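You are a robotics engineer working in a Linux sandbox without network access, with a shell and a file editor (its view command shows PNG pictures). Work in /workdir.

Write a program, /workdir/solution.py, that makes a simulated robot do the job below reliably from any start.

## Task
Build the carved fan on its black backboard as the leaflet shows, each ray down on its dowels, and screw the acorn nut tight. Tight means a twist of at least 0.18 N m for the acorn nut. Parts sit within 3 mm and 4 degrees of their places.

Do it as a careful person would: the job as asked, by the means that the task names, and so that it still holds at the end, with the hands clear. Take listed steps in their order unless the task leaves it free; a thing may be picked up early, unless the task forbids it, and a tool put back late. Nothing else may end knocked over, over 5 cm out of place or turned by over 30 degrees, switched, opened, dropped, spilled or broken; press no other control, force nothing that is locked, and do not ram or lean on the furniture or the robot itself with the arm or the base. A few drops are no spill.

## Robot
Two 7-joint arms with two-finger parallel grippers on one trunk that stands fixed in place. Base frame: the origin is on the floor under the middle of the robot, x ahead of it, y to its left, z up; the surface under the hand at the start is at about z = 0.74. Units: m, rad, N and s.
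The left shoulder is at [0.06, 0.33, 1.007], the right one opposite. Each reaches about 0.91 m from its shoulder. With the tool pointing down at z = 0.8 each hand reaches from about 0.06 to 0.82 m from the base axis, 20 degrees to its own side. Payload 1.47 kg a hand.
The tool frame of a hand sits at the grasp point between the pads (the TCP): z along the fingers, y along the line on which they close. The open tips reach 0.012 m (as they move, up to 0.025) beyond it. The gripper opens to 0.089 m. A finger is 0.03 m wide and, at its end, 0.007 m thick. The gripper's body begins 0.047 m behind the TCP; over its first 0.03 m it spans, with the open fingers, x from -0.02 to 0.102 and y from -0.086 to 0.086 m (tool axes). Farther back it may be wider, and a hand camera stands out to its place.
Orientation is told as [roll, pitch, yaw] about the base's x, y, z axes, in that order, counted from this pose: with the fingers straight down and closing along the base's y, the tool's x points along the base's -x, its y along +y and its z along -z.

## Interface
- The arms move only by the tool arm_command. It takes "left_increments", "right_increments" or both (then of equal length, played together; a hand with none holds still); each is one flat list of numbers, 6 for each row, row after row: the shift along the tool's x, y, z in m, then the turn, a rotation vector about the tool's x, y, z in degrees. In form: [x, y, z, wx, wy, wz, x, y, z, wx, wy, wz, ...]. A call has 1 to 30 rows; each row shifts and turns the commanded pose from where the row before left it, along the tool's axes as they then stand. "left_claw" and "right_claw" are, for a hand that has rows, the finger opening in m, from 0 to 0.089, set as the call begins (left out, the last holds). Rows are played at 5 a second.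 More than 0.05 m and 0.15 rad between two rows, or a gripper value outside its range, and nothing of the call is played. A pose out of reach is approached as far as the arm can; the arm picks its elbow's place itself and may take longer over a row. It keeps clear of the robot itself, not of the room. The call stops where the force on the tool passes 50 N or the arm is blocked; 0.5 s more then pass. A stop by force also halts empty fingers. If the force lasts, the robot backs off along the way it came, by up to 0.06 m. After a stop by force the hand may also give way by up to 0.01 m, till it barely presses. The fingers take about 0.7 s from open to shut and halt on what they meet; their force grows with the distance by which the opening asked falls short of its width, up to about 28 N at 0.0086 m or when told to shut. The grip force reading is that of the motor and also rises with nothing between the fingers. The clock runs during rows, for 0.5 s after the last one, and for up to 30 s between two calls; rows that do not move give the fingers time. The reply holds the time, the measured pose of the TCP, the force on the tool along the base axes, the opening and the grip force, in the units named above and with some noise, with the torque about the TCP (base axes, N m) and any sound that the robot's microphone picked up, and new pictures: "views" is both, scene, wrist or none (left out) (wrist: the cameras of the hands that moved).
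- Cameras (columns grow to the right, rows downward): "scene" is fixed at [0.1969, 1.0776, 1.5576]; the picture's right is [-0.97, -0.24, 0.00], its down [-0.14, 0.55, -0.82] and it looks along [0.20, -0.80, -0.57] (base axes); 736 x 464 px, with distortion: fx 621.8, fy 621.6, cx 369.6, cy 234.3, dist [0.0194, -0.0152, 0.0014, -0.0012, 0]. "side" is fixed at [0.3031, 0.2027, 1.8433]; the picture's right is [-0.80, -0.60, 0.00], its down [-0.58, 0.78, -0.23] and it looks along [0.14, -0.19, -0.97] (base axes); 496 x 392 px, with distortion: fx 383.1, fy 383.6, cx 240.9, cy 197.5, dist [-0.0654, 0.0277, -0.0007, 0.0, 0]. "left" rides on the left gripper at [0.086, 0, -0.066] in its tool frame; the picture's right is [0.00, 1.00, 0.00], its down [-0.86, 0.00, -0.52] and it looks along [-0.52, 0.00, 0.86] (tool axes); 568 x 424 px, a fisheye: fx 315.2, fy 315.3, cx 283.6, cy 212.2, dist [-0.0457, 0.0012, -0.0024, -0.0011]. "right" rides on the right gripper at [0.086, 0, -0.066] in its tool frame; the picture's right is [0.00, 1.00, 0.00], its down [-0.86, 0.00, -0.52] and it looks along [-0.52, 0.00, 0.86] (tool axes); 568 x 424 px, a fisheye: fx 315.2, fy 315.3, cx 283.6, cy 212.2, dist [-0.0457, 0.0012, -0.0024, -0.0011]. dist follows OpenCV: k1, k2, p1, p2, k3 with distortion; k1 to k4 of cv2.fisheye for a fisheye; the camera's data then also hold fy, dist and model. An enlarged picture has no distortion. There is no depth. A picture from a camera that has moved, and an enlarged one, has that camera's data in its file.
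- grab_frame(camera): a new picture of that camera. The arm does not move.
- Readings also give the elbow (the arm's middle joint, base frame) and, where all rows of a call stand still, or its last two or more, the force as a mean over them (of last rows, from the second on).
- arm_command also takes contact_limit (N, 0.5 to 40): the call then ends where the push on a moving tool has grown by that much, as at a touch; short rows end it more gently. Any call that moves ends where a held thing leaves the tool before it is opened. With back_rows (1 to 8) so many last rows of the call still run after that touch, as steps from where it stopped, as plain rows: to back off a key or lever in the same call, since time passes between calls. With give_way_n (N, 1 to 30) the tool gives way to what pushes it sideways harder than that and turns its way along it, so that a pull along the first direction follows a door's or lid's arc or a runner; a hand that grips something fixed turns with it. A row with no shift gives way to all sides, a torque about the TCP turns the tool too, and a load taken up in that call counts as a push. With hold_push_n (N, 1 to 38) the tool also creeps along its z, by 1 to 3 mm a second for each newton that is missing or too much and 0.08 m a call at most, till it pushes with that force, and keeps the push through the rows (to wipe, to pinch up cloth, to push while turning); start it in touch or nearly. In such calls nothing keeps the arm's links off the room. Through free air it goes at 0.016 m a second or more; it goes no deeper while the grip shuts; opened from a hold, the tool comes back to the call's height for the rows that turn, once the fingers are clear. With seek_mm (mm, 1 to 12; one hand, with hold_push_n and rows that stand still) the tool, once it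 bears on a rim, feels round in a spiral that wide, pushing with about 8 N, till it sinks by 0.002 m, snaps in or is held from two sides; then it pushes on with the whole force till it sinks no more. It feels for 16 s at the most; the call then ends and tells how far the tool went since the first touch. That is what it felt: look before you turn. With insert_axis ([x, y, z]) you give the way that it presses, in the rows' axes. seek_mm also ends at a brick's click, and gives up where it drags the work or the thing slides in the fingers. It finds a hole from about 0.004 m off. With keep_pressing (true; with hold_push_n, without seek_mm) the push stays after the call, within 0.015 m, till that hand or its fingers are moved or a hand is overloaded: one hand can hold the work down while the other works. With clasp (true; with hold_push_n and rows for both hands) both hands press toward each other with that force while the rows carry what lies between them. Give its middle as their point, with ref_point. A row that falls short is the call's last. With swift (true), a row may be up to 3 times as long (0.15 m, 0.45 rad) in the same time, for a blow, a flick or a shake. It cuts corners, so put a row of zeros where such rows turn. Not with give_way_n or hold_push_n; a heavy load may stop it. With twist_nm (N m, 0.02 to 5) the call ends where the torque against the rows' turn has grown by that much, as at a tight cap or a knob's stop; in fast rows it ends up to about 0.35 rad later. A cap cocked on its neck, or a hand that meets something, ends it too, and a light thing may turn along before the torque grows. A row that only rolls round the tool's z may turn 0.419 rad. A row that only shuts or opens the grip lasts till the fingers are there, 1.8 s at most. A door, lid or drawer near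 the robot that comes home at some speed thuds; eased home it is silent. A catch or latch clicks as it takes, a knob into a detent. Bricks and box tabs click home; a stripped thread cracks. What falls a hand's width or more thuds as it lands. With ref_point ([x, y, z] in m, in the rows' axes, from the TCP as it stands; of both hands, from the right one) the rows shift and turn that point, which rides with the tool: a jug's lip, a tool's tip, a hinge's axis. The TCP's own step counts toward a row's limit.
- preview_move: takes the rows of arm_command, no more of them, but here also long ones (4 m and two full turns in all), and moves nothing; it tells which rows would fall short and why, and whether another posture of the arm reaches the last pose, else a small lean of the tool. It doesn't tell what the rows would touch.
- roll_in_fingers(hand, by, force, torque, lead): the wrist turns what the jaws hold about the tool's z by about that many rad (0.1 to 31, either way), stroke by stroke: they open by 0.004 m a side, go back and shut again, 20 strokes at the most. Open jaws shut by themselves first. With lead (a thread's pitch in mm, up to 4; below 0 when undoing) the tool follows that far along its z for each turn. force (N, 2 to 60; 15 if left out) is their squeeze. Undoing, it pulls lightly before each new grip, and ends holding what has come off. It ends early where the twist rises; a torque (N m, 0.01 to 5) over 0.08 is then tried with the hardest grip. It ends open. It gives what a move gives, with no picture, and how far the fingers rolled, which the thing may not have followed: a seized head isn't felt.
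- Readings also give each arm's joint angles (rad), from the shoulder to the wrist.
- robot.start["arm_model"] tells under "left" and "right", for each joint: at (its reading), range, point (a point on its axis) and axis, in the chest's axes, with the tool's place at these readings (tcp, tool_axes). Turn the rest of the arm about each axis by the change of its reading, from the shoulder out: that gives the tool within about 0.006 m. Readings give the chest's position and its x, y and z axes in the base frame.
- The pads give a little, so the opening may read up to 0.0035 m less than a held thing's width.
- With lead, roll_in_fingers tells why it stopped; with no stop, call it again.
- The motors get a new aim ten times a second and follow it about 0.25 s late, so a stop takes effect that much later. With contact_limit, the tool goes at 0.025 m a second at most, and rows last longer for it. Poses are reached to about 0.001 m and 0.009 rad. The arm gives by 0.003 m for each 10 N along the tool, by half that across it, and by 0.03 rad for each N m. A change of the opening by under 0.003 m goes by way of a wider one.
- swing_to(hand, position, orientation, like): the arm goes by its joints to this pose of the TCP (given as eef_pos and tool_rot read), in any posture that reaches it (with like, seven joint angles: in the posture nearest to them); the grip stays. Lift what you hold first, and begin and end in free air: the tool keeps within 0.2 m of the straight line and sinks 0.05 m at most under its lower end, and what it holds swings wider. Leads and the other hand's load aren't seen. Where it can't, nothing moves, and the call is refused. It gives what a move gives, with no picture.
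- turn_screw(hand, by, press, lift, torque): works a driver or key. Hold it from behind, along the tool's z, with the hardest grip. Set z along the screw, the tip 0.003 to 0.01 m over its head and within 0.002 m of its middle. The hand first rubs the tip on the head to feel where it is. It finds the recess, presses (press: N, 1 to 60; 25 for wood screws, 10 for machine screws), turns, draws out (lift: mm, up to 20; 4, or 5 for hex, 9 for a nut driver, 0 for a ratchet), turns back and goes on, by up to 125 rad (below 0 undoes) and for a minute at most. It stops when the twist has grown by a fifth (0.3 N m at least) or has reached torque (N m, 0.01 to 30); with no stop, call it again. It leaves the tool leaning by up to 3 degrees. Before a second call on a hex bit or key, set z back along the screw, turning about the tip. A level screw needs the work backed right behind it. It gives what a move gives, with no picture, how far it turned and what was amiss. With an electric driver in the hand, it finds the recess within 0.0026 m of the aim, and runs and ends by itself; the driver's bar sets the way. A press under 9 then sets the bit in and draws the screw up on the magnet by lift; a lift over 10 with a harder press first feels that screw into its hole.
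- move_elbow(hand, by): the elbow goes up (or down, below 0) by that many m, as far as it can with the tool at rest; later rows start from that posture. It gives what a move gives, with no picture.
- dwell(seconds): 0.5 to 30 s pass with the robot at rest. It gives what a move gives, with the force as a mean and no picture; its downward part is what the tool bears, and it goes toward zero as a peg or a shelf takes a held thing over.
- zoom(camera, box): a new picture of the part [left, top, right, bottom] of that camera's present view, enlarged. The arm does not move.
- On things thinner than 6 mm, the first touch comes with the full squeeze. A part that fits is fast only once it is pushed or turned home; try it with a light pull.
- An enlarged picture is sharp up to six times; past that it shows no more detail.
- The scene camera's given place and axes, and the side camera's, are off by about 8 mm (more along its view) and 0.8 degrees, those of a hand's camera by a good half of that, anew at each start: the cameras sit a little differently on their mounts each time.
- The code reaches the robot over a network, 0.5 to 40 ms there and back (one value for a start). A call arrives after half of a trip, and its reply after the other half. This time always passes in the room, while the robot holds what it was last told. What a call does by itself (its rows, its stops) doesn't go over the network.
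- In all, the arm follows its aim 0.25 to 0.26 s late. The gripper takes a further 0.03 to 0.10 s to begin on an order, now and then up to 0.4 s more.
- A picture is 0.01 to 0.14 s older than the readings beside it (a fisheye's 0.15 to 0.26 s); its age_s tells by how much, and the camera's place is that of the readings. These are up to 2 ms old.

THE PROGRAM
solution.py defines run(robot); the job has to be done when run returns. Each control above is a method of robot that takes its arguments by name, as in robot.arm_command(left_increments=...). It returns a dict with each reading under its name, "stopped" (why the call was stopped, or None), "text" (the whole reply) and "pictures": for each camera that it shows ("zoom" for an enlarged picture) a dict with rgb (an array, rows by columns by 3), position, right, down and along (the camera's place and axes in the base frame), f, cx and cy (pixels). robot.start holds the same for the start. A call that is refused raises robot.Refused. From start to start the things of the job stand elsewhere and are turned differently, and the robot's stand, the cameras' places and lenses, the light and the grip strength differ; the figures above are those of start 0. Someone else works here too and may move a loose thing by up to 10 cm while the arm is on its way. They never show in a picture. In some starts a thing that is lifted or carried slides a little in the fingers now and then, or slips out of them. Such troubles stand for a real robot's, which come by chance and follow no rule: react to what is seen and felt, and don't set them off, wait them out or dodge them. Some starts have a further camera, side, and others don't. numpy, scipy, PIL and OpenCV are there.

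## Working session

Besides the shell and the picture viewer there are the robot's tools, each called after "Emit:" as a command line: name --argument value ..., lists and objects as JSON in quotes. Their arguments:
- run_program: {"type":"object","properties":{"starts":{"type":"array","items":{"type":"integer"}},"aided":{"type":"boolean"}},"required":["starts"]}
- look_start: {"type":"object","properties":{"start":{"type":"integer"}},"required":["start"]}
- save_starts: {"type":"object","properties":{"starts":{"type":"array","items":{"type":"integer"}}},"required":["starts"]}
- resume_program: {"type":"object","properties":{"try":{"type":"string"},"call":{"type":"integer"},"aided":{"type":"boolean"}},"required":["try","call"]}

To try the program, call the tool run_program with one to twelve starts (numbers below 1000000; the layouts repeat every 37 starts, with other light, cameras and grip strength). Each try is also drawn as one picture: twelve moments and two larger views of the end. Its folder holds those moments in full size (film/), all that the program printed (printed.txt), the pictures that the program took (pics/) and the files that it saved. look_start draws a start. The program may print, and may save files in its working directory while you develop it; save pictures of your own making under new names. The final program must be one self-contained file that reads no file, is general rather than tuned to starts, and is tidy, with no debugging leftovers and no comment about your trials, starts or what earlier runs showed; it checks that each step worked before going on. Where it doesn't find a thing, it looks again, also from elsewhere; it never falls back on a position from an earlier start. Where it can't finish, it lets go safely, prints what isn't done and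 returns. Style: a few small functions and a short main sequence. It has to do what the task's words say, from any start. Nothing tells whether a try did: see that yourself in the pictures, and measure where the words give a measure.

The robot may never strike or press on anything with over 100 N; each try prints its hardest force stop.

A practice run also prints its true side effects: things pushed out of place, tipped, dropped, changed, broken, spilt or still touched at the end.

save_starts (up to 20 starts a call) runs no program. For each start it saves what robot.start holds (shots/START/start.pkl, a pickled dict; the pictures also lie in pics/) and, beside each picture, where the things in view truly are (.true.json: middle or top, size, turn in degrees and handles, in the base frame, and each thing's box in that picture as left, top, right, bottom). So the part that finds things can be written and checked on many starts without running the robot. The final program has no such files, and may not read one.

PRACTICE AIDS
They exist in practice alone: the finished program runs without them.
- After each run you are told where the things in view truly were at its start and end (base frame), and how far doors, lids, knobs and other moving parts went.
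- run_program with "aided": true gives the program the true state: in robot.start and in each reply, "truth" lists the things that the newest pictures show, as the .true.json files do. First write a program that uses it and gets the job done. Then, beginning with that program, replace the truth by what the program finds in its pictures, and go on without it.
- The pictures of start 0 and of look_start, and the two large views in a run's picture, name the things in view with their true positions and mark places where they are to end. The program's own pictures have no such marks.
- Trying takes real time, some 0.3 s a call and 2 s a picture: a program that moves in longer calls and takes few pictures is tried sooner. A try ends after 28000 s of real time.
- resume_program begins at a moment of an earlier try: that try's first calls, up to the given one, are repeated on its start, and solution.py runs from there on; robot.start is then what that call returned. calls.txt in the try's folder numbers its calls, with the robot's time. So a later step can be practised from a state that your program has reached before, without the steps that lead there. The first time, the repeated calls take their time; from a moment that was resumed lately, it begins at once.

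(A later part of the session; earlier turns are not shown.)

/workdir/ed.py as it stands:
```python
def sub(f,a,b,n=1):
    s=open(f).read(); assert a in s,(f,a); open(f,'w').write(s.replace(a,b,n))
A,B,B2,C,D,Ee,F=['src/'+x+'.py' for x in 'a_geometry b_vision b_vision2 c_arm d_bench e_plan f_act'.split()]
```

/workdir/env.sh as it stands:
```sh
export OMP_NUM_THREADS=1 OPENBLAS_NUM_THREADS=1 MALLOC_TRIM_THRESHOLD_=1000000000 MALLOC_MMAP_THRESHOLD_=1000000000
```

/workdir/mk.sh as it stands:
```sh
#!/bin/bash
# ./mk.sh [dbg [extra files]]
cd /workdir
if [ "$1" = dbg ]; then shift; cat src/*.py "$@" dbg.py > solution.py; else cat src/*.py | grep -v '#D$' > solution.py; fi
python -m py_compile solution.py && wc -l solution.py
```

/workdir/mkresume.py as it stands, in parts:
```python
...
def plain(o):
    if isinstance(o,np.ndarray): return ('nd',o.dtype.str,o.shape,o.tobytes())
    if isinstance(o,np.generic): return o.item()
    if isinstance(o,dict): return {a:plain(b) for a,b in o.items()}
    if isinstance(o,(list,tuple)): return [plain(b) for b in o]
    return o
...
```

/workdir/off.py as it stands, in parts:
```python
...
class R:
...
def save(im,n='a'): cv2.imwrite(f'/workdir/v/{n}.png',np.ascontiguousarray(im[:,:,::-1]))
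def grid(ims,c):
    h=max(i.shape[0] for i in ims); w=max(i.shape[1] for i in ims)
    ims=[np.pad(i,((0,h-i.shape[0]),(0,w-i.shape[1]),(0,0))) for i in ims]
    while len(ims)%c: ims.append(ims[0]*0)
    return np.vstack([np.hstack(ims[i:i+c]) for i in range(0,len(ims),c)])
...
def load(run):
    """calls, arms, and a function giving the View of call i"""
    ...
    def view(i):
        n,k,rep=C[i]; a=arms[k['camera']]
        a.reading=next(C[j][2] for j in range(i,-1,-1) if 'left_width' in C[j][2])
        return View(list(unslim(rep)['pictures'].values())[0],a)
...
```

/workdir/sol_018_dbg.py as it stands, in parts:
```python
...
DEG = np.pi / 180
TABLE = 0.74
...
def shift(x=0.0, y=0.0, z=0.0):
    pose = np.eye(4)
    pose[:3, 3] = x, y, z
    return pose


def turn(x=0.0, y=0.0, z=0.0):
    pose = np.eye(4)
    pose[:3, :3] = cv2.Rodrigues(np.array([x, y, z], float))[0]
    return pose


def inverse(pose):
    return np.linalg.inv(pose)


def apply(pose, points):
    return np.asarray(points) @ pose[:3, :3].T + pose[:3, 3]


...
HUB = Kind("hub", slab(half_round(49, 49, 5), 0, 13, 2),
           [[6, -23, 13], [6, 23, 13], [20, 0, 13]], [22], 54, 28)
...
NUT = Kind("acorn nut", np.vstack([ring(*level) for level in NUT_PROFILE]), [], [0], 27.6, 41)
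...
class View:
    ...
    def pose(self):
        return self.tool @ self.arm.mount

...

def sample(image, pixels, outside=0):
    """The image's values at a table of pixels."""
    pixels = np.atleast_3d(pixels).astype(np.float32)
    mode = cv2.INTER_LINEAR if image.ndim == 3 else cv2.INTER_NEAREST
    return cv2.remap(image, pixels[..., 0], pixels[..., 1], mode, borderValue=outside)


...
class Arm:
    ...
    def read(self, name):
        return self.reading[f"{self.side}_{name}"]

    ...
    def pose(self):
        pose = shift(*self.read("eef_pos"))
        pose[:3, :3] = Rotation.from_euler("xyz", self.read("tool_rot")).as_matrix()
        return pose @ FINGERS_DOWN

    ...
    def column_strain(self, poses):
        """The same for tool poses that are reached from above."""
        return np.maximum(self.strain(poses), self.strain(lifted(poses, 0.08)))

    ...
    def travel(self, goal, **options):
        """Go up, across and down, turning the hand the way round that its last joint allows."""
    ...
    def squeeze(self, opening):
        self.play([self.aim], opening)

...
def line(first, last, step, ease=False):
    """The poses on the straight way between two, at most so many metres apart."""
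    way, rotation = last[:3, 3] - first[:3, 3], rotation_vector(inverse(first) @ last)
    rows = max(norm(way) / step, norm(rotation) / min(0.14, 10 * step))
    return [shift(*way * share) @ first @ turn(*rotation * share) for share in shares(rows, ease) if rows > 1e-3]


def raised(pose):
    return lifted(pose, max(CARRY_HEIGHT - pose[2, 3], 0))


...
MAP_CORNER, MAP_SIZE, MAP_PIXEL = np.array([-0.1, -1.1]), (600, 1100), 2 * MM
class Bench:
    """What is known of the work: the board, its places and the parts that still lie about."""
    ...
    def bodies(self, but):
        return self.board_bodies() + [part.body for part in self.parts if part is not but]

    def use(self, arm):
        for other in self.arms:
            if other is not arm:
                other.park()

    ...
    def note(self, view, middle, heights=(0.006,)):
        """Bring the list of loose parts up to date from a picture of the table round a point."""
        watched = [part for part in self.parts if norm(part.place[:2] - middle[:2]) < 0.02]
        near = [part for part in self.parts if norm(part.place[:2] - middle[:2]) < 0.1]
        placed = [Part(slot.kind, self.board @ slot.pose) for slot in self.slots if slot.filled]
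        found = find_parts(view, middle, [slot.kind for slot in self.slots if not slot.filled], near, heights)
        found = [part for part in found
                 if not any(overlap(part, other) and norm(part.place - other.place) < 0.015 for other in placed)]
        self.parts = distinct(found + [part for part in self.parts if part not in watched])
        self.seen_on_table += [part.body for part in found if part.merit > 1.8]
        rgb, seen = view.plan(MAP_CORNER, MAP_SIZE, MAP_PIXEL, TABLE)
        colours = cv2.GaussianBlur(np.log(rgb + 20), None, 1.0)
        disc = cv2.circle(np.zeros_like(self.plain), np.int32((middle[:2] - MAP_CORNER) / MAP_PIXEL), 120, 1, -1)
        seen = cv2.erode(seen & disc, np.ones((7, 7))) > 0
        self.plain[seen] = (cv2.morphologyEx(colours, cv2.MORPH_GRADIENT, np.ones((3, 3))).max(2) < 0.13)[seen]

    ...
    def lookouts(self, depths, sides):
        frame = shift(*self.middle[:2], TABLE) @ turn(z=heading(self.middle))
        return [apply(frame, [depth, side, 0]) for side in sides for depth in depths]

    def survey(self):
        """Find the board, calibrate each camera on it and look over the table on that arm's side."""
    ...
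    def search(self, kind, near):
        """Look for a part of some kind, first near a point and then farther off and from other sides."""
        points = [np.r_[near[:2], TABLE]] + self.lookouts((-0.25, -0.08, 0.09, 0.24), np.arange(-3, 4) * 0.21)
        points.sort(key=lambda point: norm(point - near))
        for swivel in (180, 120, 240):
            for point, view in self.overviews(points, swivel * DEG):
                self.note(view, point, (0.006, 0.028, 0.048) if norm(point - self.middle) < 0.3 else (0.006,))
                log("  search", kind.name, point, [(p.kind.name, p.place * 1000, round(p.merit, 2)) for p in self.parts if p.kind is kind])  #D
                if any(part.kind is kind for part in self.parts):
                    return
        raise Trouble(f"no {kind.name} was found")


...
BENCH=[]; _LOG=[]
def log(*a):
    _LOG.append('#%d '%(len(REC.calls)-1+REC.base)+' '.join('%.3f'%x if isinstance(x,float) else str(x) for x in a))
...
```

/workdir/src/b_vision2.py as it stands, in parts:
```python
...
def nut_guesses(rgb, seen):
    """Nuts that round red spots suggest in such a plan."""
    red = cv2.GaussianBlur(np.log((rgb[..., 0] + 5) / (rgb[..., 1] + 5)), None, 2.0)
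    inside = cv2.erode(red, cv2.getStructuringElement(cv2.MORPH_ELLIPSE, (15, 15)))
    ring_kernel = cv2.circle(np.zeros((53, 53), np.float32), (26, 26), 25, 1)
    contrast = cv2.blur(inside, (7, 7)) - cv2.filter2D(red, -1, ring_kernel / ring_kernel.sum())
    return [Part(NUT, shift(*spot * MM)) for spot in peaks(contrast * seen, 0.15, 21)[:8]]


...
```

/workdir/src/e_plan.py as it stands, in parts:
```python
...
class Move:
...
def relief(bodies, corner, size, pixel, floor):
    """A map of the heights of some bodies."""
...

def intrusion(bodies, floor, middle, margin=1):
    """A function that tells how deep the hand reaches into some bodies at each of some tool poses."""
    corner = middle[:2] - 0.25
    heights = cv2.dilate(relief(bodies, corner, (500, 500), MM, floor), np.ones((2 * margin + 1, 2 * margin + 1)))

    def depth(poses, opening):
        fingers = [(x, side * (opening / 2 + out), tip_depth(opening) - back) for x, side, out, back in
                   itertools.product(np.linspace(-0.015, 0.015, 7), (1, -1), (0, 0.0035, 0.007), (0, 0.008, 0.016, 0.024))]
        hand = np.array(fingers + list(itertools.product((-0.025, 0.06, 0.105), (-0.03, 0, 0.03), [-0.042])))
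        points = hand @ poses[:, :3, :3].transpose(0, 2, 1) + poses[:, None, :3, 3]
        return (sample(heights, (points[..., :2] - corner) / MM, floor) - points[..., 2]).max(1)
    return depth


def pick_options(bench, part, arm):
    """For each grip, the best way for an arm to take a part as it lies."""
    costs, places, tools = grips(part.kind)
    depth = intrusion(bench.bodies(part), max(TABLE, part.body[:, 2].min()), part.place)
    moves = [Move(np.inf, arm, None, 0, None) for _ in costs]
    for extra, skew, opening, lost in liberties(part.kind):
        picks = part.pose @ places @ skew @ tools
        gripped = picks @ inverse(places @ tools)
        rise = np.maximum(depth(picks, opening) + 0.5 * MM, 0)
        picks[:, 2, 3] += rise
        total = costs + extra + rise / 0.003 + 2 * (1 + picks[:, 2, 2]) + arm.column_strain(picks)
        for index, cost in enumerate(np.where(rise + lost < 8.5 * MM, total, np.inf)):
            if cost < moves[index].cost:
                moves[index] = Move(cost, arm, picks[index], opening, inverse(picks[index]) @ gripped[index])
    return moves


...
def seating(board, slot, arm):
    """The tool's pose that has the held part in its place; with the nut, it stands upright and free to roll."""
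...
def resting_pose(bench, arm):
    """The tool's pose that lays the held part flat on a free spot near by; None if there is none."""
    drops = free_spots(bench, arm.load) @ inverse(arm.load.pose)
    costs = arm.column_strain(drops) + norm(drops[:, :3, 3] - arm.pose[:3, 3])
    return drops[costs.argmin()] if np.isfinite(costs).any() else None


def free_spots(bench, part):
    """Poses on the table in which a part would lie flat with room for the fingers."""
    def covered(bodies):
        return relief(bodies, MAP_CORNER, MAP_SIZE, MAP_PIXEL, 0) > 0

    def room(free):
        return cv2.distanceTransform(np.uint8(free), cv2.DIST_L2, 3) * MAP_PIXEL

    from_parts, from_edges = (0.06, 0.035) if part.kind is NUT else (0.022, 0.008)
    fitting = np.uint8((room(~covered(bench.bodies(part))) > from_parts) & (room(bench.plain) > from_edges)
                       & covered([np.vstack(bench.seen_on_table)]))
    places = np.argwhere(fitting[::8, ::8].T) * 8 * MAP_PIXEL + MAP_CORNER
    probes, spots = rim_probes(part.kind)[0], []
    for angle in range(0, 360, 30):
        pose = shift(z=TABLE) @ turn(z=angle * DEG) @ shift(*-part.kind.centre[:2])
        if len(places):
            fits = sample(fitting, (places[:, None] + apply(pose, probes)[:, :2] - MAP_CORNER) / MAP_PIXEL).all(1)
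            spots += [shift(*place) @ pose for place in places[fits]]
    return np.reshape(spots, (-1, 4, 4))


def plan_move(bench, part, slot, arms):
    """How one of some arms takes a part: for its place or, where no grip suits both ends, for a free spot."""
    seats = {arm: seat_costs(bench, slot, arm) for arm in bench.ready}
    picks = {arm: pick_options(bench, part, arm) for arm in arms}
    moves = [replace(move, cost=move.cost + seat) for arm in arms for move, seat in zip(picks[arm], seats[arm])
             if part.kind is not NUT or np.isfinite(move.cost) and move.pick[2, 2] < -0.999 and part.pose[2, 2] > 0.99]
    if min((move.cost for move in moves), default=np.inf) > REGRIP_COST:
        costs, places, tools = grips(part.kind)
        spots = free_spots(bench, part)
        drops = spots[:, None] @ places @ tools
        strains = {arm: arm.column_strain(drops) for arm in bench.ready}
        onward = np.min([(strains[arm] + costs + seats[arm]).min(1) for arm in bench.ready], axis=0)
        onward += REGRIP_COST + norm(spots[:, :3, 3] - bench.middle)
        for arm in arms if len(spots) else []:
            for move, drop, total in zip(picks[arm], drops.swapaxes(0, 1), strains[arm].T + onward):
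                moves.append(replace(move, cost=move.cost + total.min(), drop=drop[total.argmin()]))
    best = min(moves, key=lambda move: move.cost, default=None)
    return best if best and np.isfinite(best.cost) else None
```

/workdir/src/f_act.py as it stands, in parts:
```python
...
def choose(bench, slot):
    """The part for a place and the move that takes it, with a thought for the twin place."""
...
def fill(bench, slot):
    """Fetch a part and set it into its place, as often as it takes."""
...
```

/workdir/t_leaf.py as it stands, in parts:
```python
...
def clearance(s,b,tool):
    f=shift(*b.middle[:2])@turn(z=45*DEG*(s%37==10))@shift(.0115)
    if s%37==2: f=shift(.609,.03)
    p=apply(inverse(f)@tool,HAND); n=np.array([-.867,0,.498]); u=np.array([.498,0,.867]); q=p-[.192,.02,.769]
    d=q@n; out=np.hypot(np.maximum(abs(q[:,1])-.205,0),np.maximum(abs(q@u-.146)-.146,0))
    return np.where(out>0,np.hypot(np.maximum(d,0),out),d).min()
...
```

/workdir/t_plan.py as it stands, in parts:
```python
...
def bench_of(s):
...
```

```bash
cd /workdir && python - <<'E'
exec(open('ed.py').read())
sub(B,'''def sample(image''','''def disc(size):
    return cv2.getStructuringElement(cv2.MORPH_ELLIPSE, (size, size))


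def sample(image''')
sub(B2,"cv2.getStructuringElement(cv2.MORPH_ELLIPSE, (15, 15))","disc(15)")
sub(D,"disc = cv2.circle(np.zeros_like","around = cv2.circle(np.zeros_like")
sub(D,"seen & disc,","seen & around,")
sub(Ee,'''def intrusion(''','''def covered(bodies):
    """The map of the table that shows where some bodies lie."""
    return relief(bodies, MAP_CORNER, MAP_SIZE, MAP_PIXEL, 0) > 0


def room(free):
    """How far each place on that map lies inside a free area."""
    return cv2.distanceTransform(np.uint8(free), cv2.DIST_L2, 3) * MAP_PIXEL


def effort(bench, arm):
    """A function that gives the cost of reaching down to tool poses. Whatever is not seen to be bare
    outside the area of the work is taken to rise steeply, and the hand camera is kept off it."""
    clutter = cv2.morphologyEx(cv2.morphologyEx(1 - bench.plain, cv2.MORPH_CLOSE, disc(19)), cv2.MORPH_OPEN, disc(13))
    inside = room(clutter & ~covered([np.vstack(bench.seen_on_table)]))
    heights = TABLE + 0.06 * (inside > 0) + 1.7 * inside

    def cost(poses):
        camera = poses[..., :3, :] @ [0.115, 0, -0.047, 1]
        cell = np.clip((camera[..., :2] - MAP_CORNER) / MAP_PIXEL, 0, np.subtract(MAP_SIZE, 1)).astype(int)
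        return arm.column_strain(poses) + np.clip((heights[cell[..., 1], cell[..., 0]] - camera[..., 2]) / 0.015, 0, 5)
    return cost


def intrusion(''')
sub(Ee,'''    def covered(bodies):
        return relief(bodies, MAP_CORNER, MAP_SIZE, MAP_PIXEL, 0) > 0

    def room(free):
        return cv2.distanceTransform(np.uint8(free), cv2.DIST_L2, 3) * MAP_PIXEL

''','')
sub(Ee,'''    moves = [Move(np.inf, arm, None, 0, None) for _ in costs]
''','''    moves, reaching = [Move(np.inf, arm, None, 0, None) for _ in costs], effort(bench, arm)
''')
sub(Ee,"+ arm.column_strain(picks)","+ reaching(picks)")
sub(Ee,"costs = arm.column_strain(drops) + norm","costs = effort(bench, arm)(drops) + norm")
sub(Ee,"{arm: arm.column_strain(drops) for arm","{arm: effort(bench, arm)(drops) for arm")
sub(D,"self.lookouts((-0.25, -0.08, 0.09, 0.24),","self.lookouts((-0.22, -0.05, 0.13),")
E
. env.sh; cat > t_leaf2.py <<'E'
from t_leaf import *
ims=[]
for run in sys.argv[1:]:
    s=int(run.split('start')[1]); C,arms,view,board=load(run); b=bench_of(s); b.plain[:]=0; keep=b.parts; seen=list(b.seen_on_table)
    fr=[i for i,c in enumerate(C) if c[0]=='grab_frame'][:9]
    import off; _f=off.find_parts; off.find_parts=lambda *a:[]
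    for i in fr:
        v=view(i); p=v.pose; d=p[:3,:3]@[0,-np.sin(12*DEG),np.cos(12*DEG)]; b.note(v,p[:3,3]+d*(TABLE-p[2,3])/d[2]); b.parts=list(keep)
    clutter = cv2.morphologyEx(cv2.morphologyEx(1 - b.plain, cv2.MORPH_CLOSE, disc(19)), cv2.MORPH_OPEN, disc(13))
    im=np.dstack([b.plain*120]*3).astype(np.uint8); im[(clutter & ~covered([np.vstack(b.seen_on_table)]))>0,2]=220; im[covered(b.bodies(None))]=(200,80,0); out=[]
    px=lambda p:np.int32((p[:2]-MAP_CORNER)/MAP_PIXEL)
    for slot in b.slots:
        p,m=choose(b,slot)
        if m is None: out.append('!!'+slot.kind.name)
        else:
            c=clearance(s,b,m.pick); cv2.line(im,px(m.pick[:3,3]),px(apply(m.pick,[.115,0,-.047])),(0,255,0),2)
            if c<.035: out.append('%s pick %.0f'%(slot.kind.name,c*1000))
            if m.drop is not None: out.append('S%.1f drop %.0f'%(m.cost,1000*clearance(s,b,m.drop))); cv2.line(im,px(m.drop[:3,3]),px(apply(m.drop,[.115,0,-.047])),(255,255,0),2)
            elif m.cost>2.5: out.append('%s c%.1f'%(slot.kind.name,m.cost))
        b.parts.remove(p); slot.filled=True
    print(run,' | '.join(out)); ims.append(im[150:950,180:560])
save(grid(ims,5))
E
python t_leaf2.py 018_start2 016_start34 018_start7 014_start9 018_start35
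```

```text
018_start2 shortest walnut ray pick 12 | S3.0 drop 210 | shortest walnut ray pick -6
016_start34 short walnut ray pick 5 | acorn nut pick 35 | S3.2 drop 238
018_start7 short walnut ray c2.5
014_start9 S4.3 drop 219
018_start35 
```

View /workdir/v/a.png

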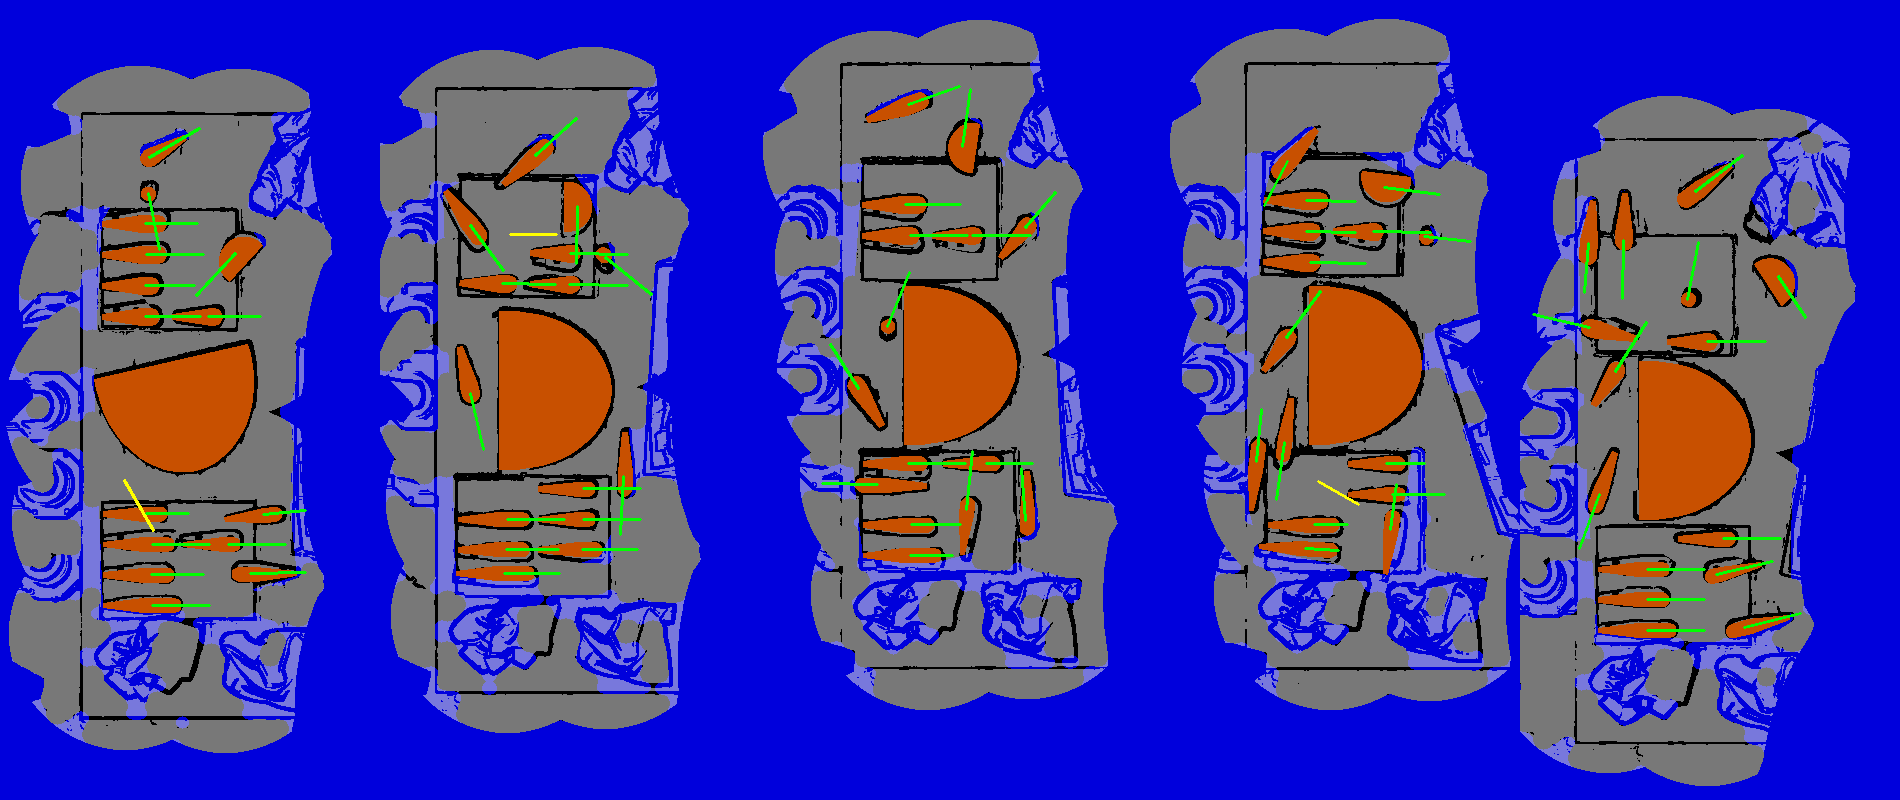

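```bash
cd /workdir && python - <<'E'
exec(open('ed.py').read())
sub(Ee,'''        camera = poses[..., :3, :] @ [0.115, 0, -0.047, 1]
        cell = np.clip((camera[..., :2] - MAP_CORNER) / MAP_PIXEL, 0, np.subtract(MAP_SIZE, 1)).astype(int)
        return arm.column_strain(poses) + np.clip((heights[cell[..., 1], cell[..., 0]] - camera[..., 2]) / 0.015, 0, 5)
''','''        hand = np.array([[0.115, 0, -0.047, 1], [0, 0.07, -0.047, 1], [0, -0.07, -0.047, 1]]) @ poses.swapaxes(-1, -2)
        cell = np.clip((hand[..., :2] - MAP_CORNER) / MAP_PIXEL, 0, np.subtract(MAP_SIZE, 1)).astype(int)
        depth = (heights[cell[..., 1], cell[..., 0]] - hand[..., 2]).max(-1)
        return arm.column_strain(poses) + np.clip(depth / 0.015, 0, 5)
''')
sub(Ee,"and the hand camera is kept off it","and the hand is kept off it")
E
cat > x_drop.py <<'E'

def run(robot):
    bench=Bench(robot); BENCH.append(bench); bench.survey()
    rng=np.random.default_rng(int(abs(robot.start['left_eef_pos'][0]*1e4+robot.start['right_eef_pos'][1]*3e4)))
    _seat=globals()['seat']; done=set(); odd=rng.integers(2)
    def st(b,arm,slot):
        if slot in done or (b.slots.index(slot)%2!=odd and slot.kind not in (HUB,NUT)): return _seat(b,arm,slot)
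        done.add(slot); goal=seating(b.board,slot,arm)
        goal=shift(*rng.uniform(-.05,.05,2))@goal@turn(z=rng.uniform(-.5,.5)); 
        arm.travel(raised(goal)); log('DROP',slot.kind.name,apply(inverse(b.board),(arm.pose@arm.load.pose)@np.r_[slot.kind.centre,1][:,None][:3,0] if 0 else apply(arm.pose@arm.load.pose,slot.kind.centre))*1000)
        arm.squeeze(slot.kind.width+.012); arm.squeeze(0); return False
    globals()['seat']=st
    fails=0
    for slot in bench.slots:
        try: fill(bench,slot)
        except Trouble as t:
            log('TROUBLE',t); print(t); fails+=1
            if fails==2: break
    bench.use(None)
E
sed -i 's/(arm.pose@arm.load.pose)@np.r_\[slot.kind.centre,1\]\[:,None\]\[:3,0\] if 0 else //' x_drop.py; ./mk.sh dbg x_drop.py
```

```text
1424 solution.py
```

Emit:
run_program --starts '[7,19,34,16,5]'

```text
start 7: the program ran to its end; ended at 1489 s after 771 calls; force stops 0; side effects: none; picture: runs/019_start7/film.png
truly, at the start (base frame, m): half-round backboard middle [0.66, -0.07, 0.774], turned -90.0 degrees; shortest walnut ray middle [0.683, 0.127, 0.756], turned 0.0 degrees; short walnut ray middle [0.793, 0.206, 0.747], turned 90.0 degrees; long walnut ray middle [0.521, 0.17, 0.756], turned -179.0 degrees; longest walnut ray middle [0.544, 0.31, 0.756], turned 0.0 degrees; long walnut ray middle [0.537, 0.249, 0.756], turned 0.0 degrees; short walnut ray middle [0.53, 0.127, 0.756], turned 0.0 degrees; shortest walnut ray middle [0.67, 0.251, 0.756], turned -84.0 degrees; short lime ray middle [0.654, -0.329, 0.756], turned 0.0 degrees; middle cherry ray middle [0.473, 0.003, 0.747], turned -122.0 degrees; long lime ray middle [0.534, -0.582, 0.747], turned -20.0 degrees; long lime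 ray middle [0.528, -0.391, 0.756], turned 0.0 degrees; middle cherry ray middle [0.521, -0.329, 0.756], turned 0.0 degrees; short lime ray middle [0.773, -0.323, 0.747], turned -50.0 degrees; half-round hub middle [0.664, -0.508, 0.752], turned 98.0 degrees; acorn nut middle [0.515, -0.148, 0.756], turned -98.0 degrees
truly, at the end (base frame, m): half-round backboard middle [0.66, -0.07, 0.774], turned -90.0 degrees; shortest walnut ray middle [0.588, -0.161, 0.767], turned -78.0 degrees; short walnut ray middle [0.63, 0.009, 0.767], turned 52.0 degrees; long walnut ray middle [0.664, -0.117, 0.767], turned -26.0 degrees; longest walnut ray middle [0.682, -0.07, 0.767], turned 1.0 degrees; long walnut ray middle [0.664, -0.023, 0.767], turned 26.0 degrees; short walnut ray middle [0.63, -0.148, 0.767], turned -52.0 degrees; shortest walnut ray middle [0.587, 0.022, 0.767], turned 78.0 degrees; short lime ray middle [0.604, 0.009, 0.781], turned 65.0 degrees; middle cherry ray middle [0.671, 0.019, 0.778], turned 23.0 degrees; long lime ray middle [0.643, -0.056, 0.789], turned 60.0 degrees; long lime ray middle [0.668, 0.131, 0.756], turned 0.0 degrees; middle cherry ray middle [0.64, -0.128, 0.781], turned -38.0 degrees; short lime ray middle [0.605, -0.147, 0.781], turned -65.0 degrees; half-round hub middle [0.664, -0.508, 0.752], turned 98.0 degrees; acorn nut middle [0.49, -0.141, 0.756], turned -106.0 degrees
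the middle cherry ray could not be set in its place
the long lime ray could not be set in its place
real 2489 cpu 168

start 19: the program ran to its end; ended at 1244 s after 511 calls; force stops 0; side effects: none; picture: runs/019_start19/film.png
truly, at the start (base frame, m): half-round backboard middle [0.609, 0.08, 0.774], turned -90.0 degrees; shortest walnut ray middle [0.684, 0.28, 0.756], turned -175.0 degrees; short walnut ray middle [0.695, 0.452, 0.756], turned -154.0 degrees; long walnut ray middle [0.487, 0.338, 0.756], turned 0.0 degrees; longest walnut ray middle [0.494, 0.46, 0.756], turned 0.0 degrees; long walnut ray middle [0.487, 0.399, 0.756], turned 0.0 degrees; short walnut ray middle [0.48, 0.277, 0.756], turned 0.0 degrees; shortest walnut ray middle [0.421, 0.179, 0.747], turned 85.0 degrees; short lime ray middle [0.639, -0.194, 0.756], turned 4.0 degrees; middle cherry ray middle [0.383, -0.08, 0.747], turned 78.0 degrees; long lime ray middle [0.5, -0.369, 0.752], turned -40.0 degrees; long lime ray middle [0.503, -0.26, 0.756], turned 22.0 degrees; middle cherry ray middle [0.465, -0.184, 0.756], turned -1.0 degrees; short lime ray middle [0.6, -0.125, 0.756], turned -1.0 degrees; half-round hub middle [0.722, -0.28, 0.751], turned 5.0 degrees; acorn nut middle [0.755, -0.142, 0.756], turned -45.0 degrees
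truly, at the end (base frame, m): half-round backboard middle [0.61, 0.08, 0.774], turned -90.0 degrees; shortest walnut ray middle [0.537, -0.011, 0.767], turned -78.0 degrees; short walnut ray middle [0.614, 0.117, 0.776], turned 19.0 degrees; long walnut ray middle [0.604, 0.324, 0.756], turned 0.0 degrees; longest walnut ray middle [0.494, 0.46, 0.756], turned 0.0 degrees; long walnut ray middle [0.648, 0.105, 0.774], turned 33.0 degrees; short walnut ray middle [0.579, 0.158, 0.767], turned 52.0 degrees; shortest walnut ray middle [0.538, 0.171, 0.767], turned 78.0 degrees; short lime ray middle [0.639, -0.194, 0.756], turned 4.0 degrees; middle cherry ray middle [0.383, -0.08, 0.747], turned 78.0 degrees; long lime ray middle [0.5, -0.369, 0.752], turned -40.0 degrees; long lime ray middle [0.503, -0.26, 0.756], turned 22.0 degrees; middle cherry ray middle [0.465, -0.184, 0.756], turned -1.0 degrees; short lime ray middle [0.6, -0.125, 0.756], turned -1.0 degrees; half-round hub middle [0.722, -0.28, 0.751], turned 5.0 degrees; acorn nut middle [0.755, -0.142, 0.756], turned -45.0 degrees
no short walnut ray was found
the long walnut ray could not be set in its place
real 1903 cpu 397

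start 34: the program ran to its end; ended at 1232 s after 614 calls; force stops 0; side effects: none; picture: runs/019_start34/film.png
truly, at the start (base frame, m): half-round backboard middle [0.61, -0.02, 0.774], turned -90.0 degrees; shortest walnut ray middle [0.633, 0.177, 0.756], turned 0.0 degrees; short walnut ray middle [0.64, 0.299, 0.756], turned 0.0 degrees; long walnut ray middle [0.487, 0.238, 0.756], turned 0.0 degrees; longest walnut ray middle [0.49, 0.346, 0.756], turned 0.0 degrees; long walnut ray middle [0.487, 0.299, 0.756], turned 0.0 degrees; short walnut ray middle [0.749, 0.127, 0.747], turned 90.0 degrees; shortest walnut ray middle [0.633, 0.238, 0.756], turned 0.0 degrees; short lime ray middle [0.61, -0.294, 0.756], turned 1.0 degrees; middle cherry ray middle [0.476, -0.234, 0.756], turned 1.0 degrees; long lime ray middle [0.554, -0.474, 0.753], turned -42.0 degrees; long lime ray middle [0.428, -0.367, 0.756], turned 54.0 degrees; middle cherry ray middle [0.432, -0.051, 0.747], turned 77.0 degrees; short lime ray middle [0.609, -0.232, 0.756], turned 1.0 degrees; half-round hub middle [0.655, -0.387, 0.755], turned -89.0 degrees; acorn nut middle [0.708, -0.289, 0.76], turned 39.0 degrees
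truly, at the end (base frame, m): half-round backboard middle [0.609, -0.02, 0.774], turned -90.0 degrees; shortest walnut ray middle [0.538, -0.111, 0.767], turned -79.0 degrees; short walnut ray middle [0.605, 0.136, 0.747], turned -8.0 degrees; long walnut ray middle [0.635, 0.248, 0.756], turned -36.0 degrees; longest walnut ray middle [0.491, 0.346, 0.756], turned 0.0 degrees; long walnut ray middle [0.634, 0.085, 0.767], turned 94.0 degrees; short walnut ray middle [0.579, -0.099, 0.767], turned -52.0 degrees; shortest walnut ray middle [0.537, 0.071, 0.767], turned 78.0 degrees; short lime ray middle [0.61, -0.294, 0.756], turned 1.0 degrees; middle cherry ray middle [0.476, -0.234, 0.756], turned 1.0 degrees; long lime ray middle [0.554, -0.474, 0.753], turned -42.0 degrees; long lime ray middle [0.428, -0.367, 0.756], turned 54.0 degrees; middle cherry ray middle [0.432, -0.051, 0.747], turned 77.0 degrees; short lime ray middle [0.609, -0.232, 0.756], turned 1.0 degrees; half-round hub middle [0.655, -0.387, 0.755], turned -89.0 degrees; acorn nut middle [0.708, -0.289, 0.76], turned 39.0 degrees
the short walnut ray could not be set in its place
the long walnut ray could not be set in its place
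real 1880 cpu 195

start 16: the program ran to its end; ended at 1776 s after 660 calls; force stops 0; side effects: none; picture: runs/019_start16/film.png
truly, at the start (base frame, m): half-round backboard middle [0.66, -0.07, 0.774], turned -90.0 degrees; shortest walnut ray middle [0.599, 0.129, 0.756], turned -14.0 degrees; short walnut ray middle [0.758, 0.253, 0.756], turned -165.0 degrees; long walnut ray middle [0.469, 0.089, 0.755], turned -60.0 degrees; longest walnut ray middle [0.544, 0.31, 0.756], turned 0.0 degrees; long walnut ray middle [0.537, 0.249, 0.756], turned 0.0 degrees; short walnut ray middle [0.47, -0.124, 0.747], turned 86.0 degrees; shortest walnut ray middle [0.683, 0.188, 0.756], turned 0.0 degrees; short lime ray middle [0.493, -0.334, 0.756], turned -2.0 degrees; middle cherry ray middle [0.521, -0.267, 0.756], turned 0.0 degrees; long lime ray middle [0.511, -0.491, 0.753], turned -11.0 degrees; long lime ray middle [0.528, -0.391, 0.756], turned 0.0 degrees; middle cherry ray middle [0.635, -0.463, 0.756], turned -83.0 degrees; short lime ray middle [0.665, -0.3, 0.756], turned -136.0 degrees; half-round hub middle [0.698, -0.422, 0.755], turned -90.0 degrees; acorn nut middle [0.776, -0.268, 0.756], turned -9.0 degrees
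truly, at the end (base frame, m): half-round backboard middle [0.66, -0.07, 0.774], turned -90.0 degrees; shortest walnut ray middle [0.642, -0.114, 0.771], turned -107.0 degrees; short walnut ray middle [0.63, 0.009, 0.767], turned 52.0 degrees; long walnut ray middle [0.469, 0.089, 0.755], turned -60.0 degrees; longest walnut ray middle [0.544, 0.31, 0.756], turned 0.0 degrees; long walnut ray middle [0.537, 0.249, 0.756], turned 0.0 degrees; short walnut ray middle [0.541, 0.163, 0.756], turned 150.0 degrees; shortest walnut ray middle [0.587, 0.021, 0.767], turned 78.0 degrees; short lime ray middle [0.493, -0.334, 0.756], turned -2.0 degrees; middle cherry ray middle [0.521, -0.267, 0.756], turned 0.0 degrees; long lime ray middle [0.511, -0.491, 0.753], turned -11.0 degrees; long lime ray middle [0.528, -0.391, 0.756], turned 0.0 degrees; middle cherry ray middle [0.635, -0.463, 0.756], turned -83.0 degrees; short lime ray middle [0.665, -0.3, 0.756], turned -136.0 degrees; half-round hub middle [0.698, -0.422, 0.755], turned -90.0 degrees; acorn nut middle [0.776, -0.268, 0.756], turned -9.0 degrees
no shortest walnut ray was found
the short walnut ray could not be set in its place
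real 2695 cpu 568

start 5: the program ran to its end; ended at 2523 s after 1018 calls; force stops 0; side effects: none; picture: runs/019_start5/film.png
truly, at the start (base frame, m): half-round backboard middle [0.66, -0.02, 0.774], turned -90.0 degrees; shortest walnut ray middle [0.683, 0.178, 0.756], turned 0.0 degrees; short walnut ray middle [0.69, 0.301, 0.756], turned 0.0 degrees; long walnut ray middle [0.537, 0.239, 0.756], turned 0.0 degrees; longest walnut ray middle [0.543, 0.361, 0.756], turned 0.0 degrees; long walnut ray middle [0.537, 0.3, 0.756], turned 0.0 degrees; short walnut ray middle [0.53, 0.178, 0.756], turned 0.0 degrees; shortest walnut ray middle [0.683, 0.239, 0.756], turned 0.0 degrees; short lime ray middle [0.683, -0.319, 0.756], turned -95.0 degrees; middle cherry ray middle [0.521, -0.217, 0.756], turned 0.0 degrees; long lime ray middle [0.505, -0.36, 0.756], turned -10.0 degrees; long lime ray middle [0.558, -0.533, 0.747], turned -26.0 degrees; middle cherry ray middle [0.521, -0.279, 0.756], turned 0.0 degrees; short lime ray middle [0.654, -0.217, 0.756], turned 0.0 degrees; half-round hub middle [0.771, -0.274, 0.75], turned -74.0 degrees; acorn nut middle [0.677, -0.477, 0.756], turned -27.0 degrees
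truly, at the end (base frame, m): half-round backboard middle [0.659, -0.02, 0.774], turned -90.0 degrees; shortest walnut ray middle [0.588, -0.111, 0.767], turned -78.0 degrees; short walnut ray middle [0.63, -0.098, 0.767], turned -52.0 degrees; long walnut ray middle [0.664, -0.067, 0.767], turned -26.0 degrees; longest walnut ray middle [0.682, -0.02, 0.767], turned 0.0 degrees; long walnut ray middle [0.664, 0.027, 0.767], turned 26.0 degrees; short walnut ray middle [0.63, 0.059, 0.767], turned 52.0 degrees; shortest walnut ray middle [0.587, 0.072, 0.767], turned 77.0 degrees; short lime ray middle [0.604, 0.058, 0.781], turned 67.0 degrees; middle cherry ray middle [0.603, 0.227, 0.756], turned -30.0 degrees; long lime ray middle [0.505, -0.36, 0.756], turned -10.0 degrees; long lime ray middle [0.558, -0.533, 0.747], turned -26.0 degrees; middle cherry ray middle [0.627, 0.033, 0.79], turned 80.0 degrees; short lime ray middle [0.623, 0.116, 0.767], turned 80.0 degrees; half-round hub middle [0.771, -0.274, 0.75], turned -74.0 degrees; acorn nut middle [0.677, -0.477, 0.756], turned -27.0 degrees
no short lime ray was found
the middle cherry ray could not be set in its place
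real 3729 cpu 808
```

```bash
cd /workdir; ls; wc -l src/*
```

```text
__pycache__
base.py
cal5.pkl
dbg.py
ed.py
env.sh
g1.py
g2.py
g3.py
g4.py
g5.py
g6.py
mk.sh
mkresume.py
off.py
pics
rep.py
resume.py
runs
shots
sol_018_dbg.py
solution.py
src
src_014
src_018
start0
t_b2.py
t_b3.py
t_board.py
t_bundle.py
t_cal.py
t_det.py
t_leaf.py
t_leaf2.py
t_nut.py
t_part.py
t_plan.py
t_shape.py
t_x.py
tab.py
tab2.py
v
vis0.py
x_drop.py
x_ins.py
x_lag.py
x_nut.py
x_shape.py
x_survey.py
x_sw.py
  184 src/a_geometry.py
  275 src/b_vision.py
  112 src/b_vision2.py
  204 src/c_arm.py
  172 src/d_bench.py
  185 src/e_plan.py
  233 src/f_act.py
 1365 total
```

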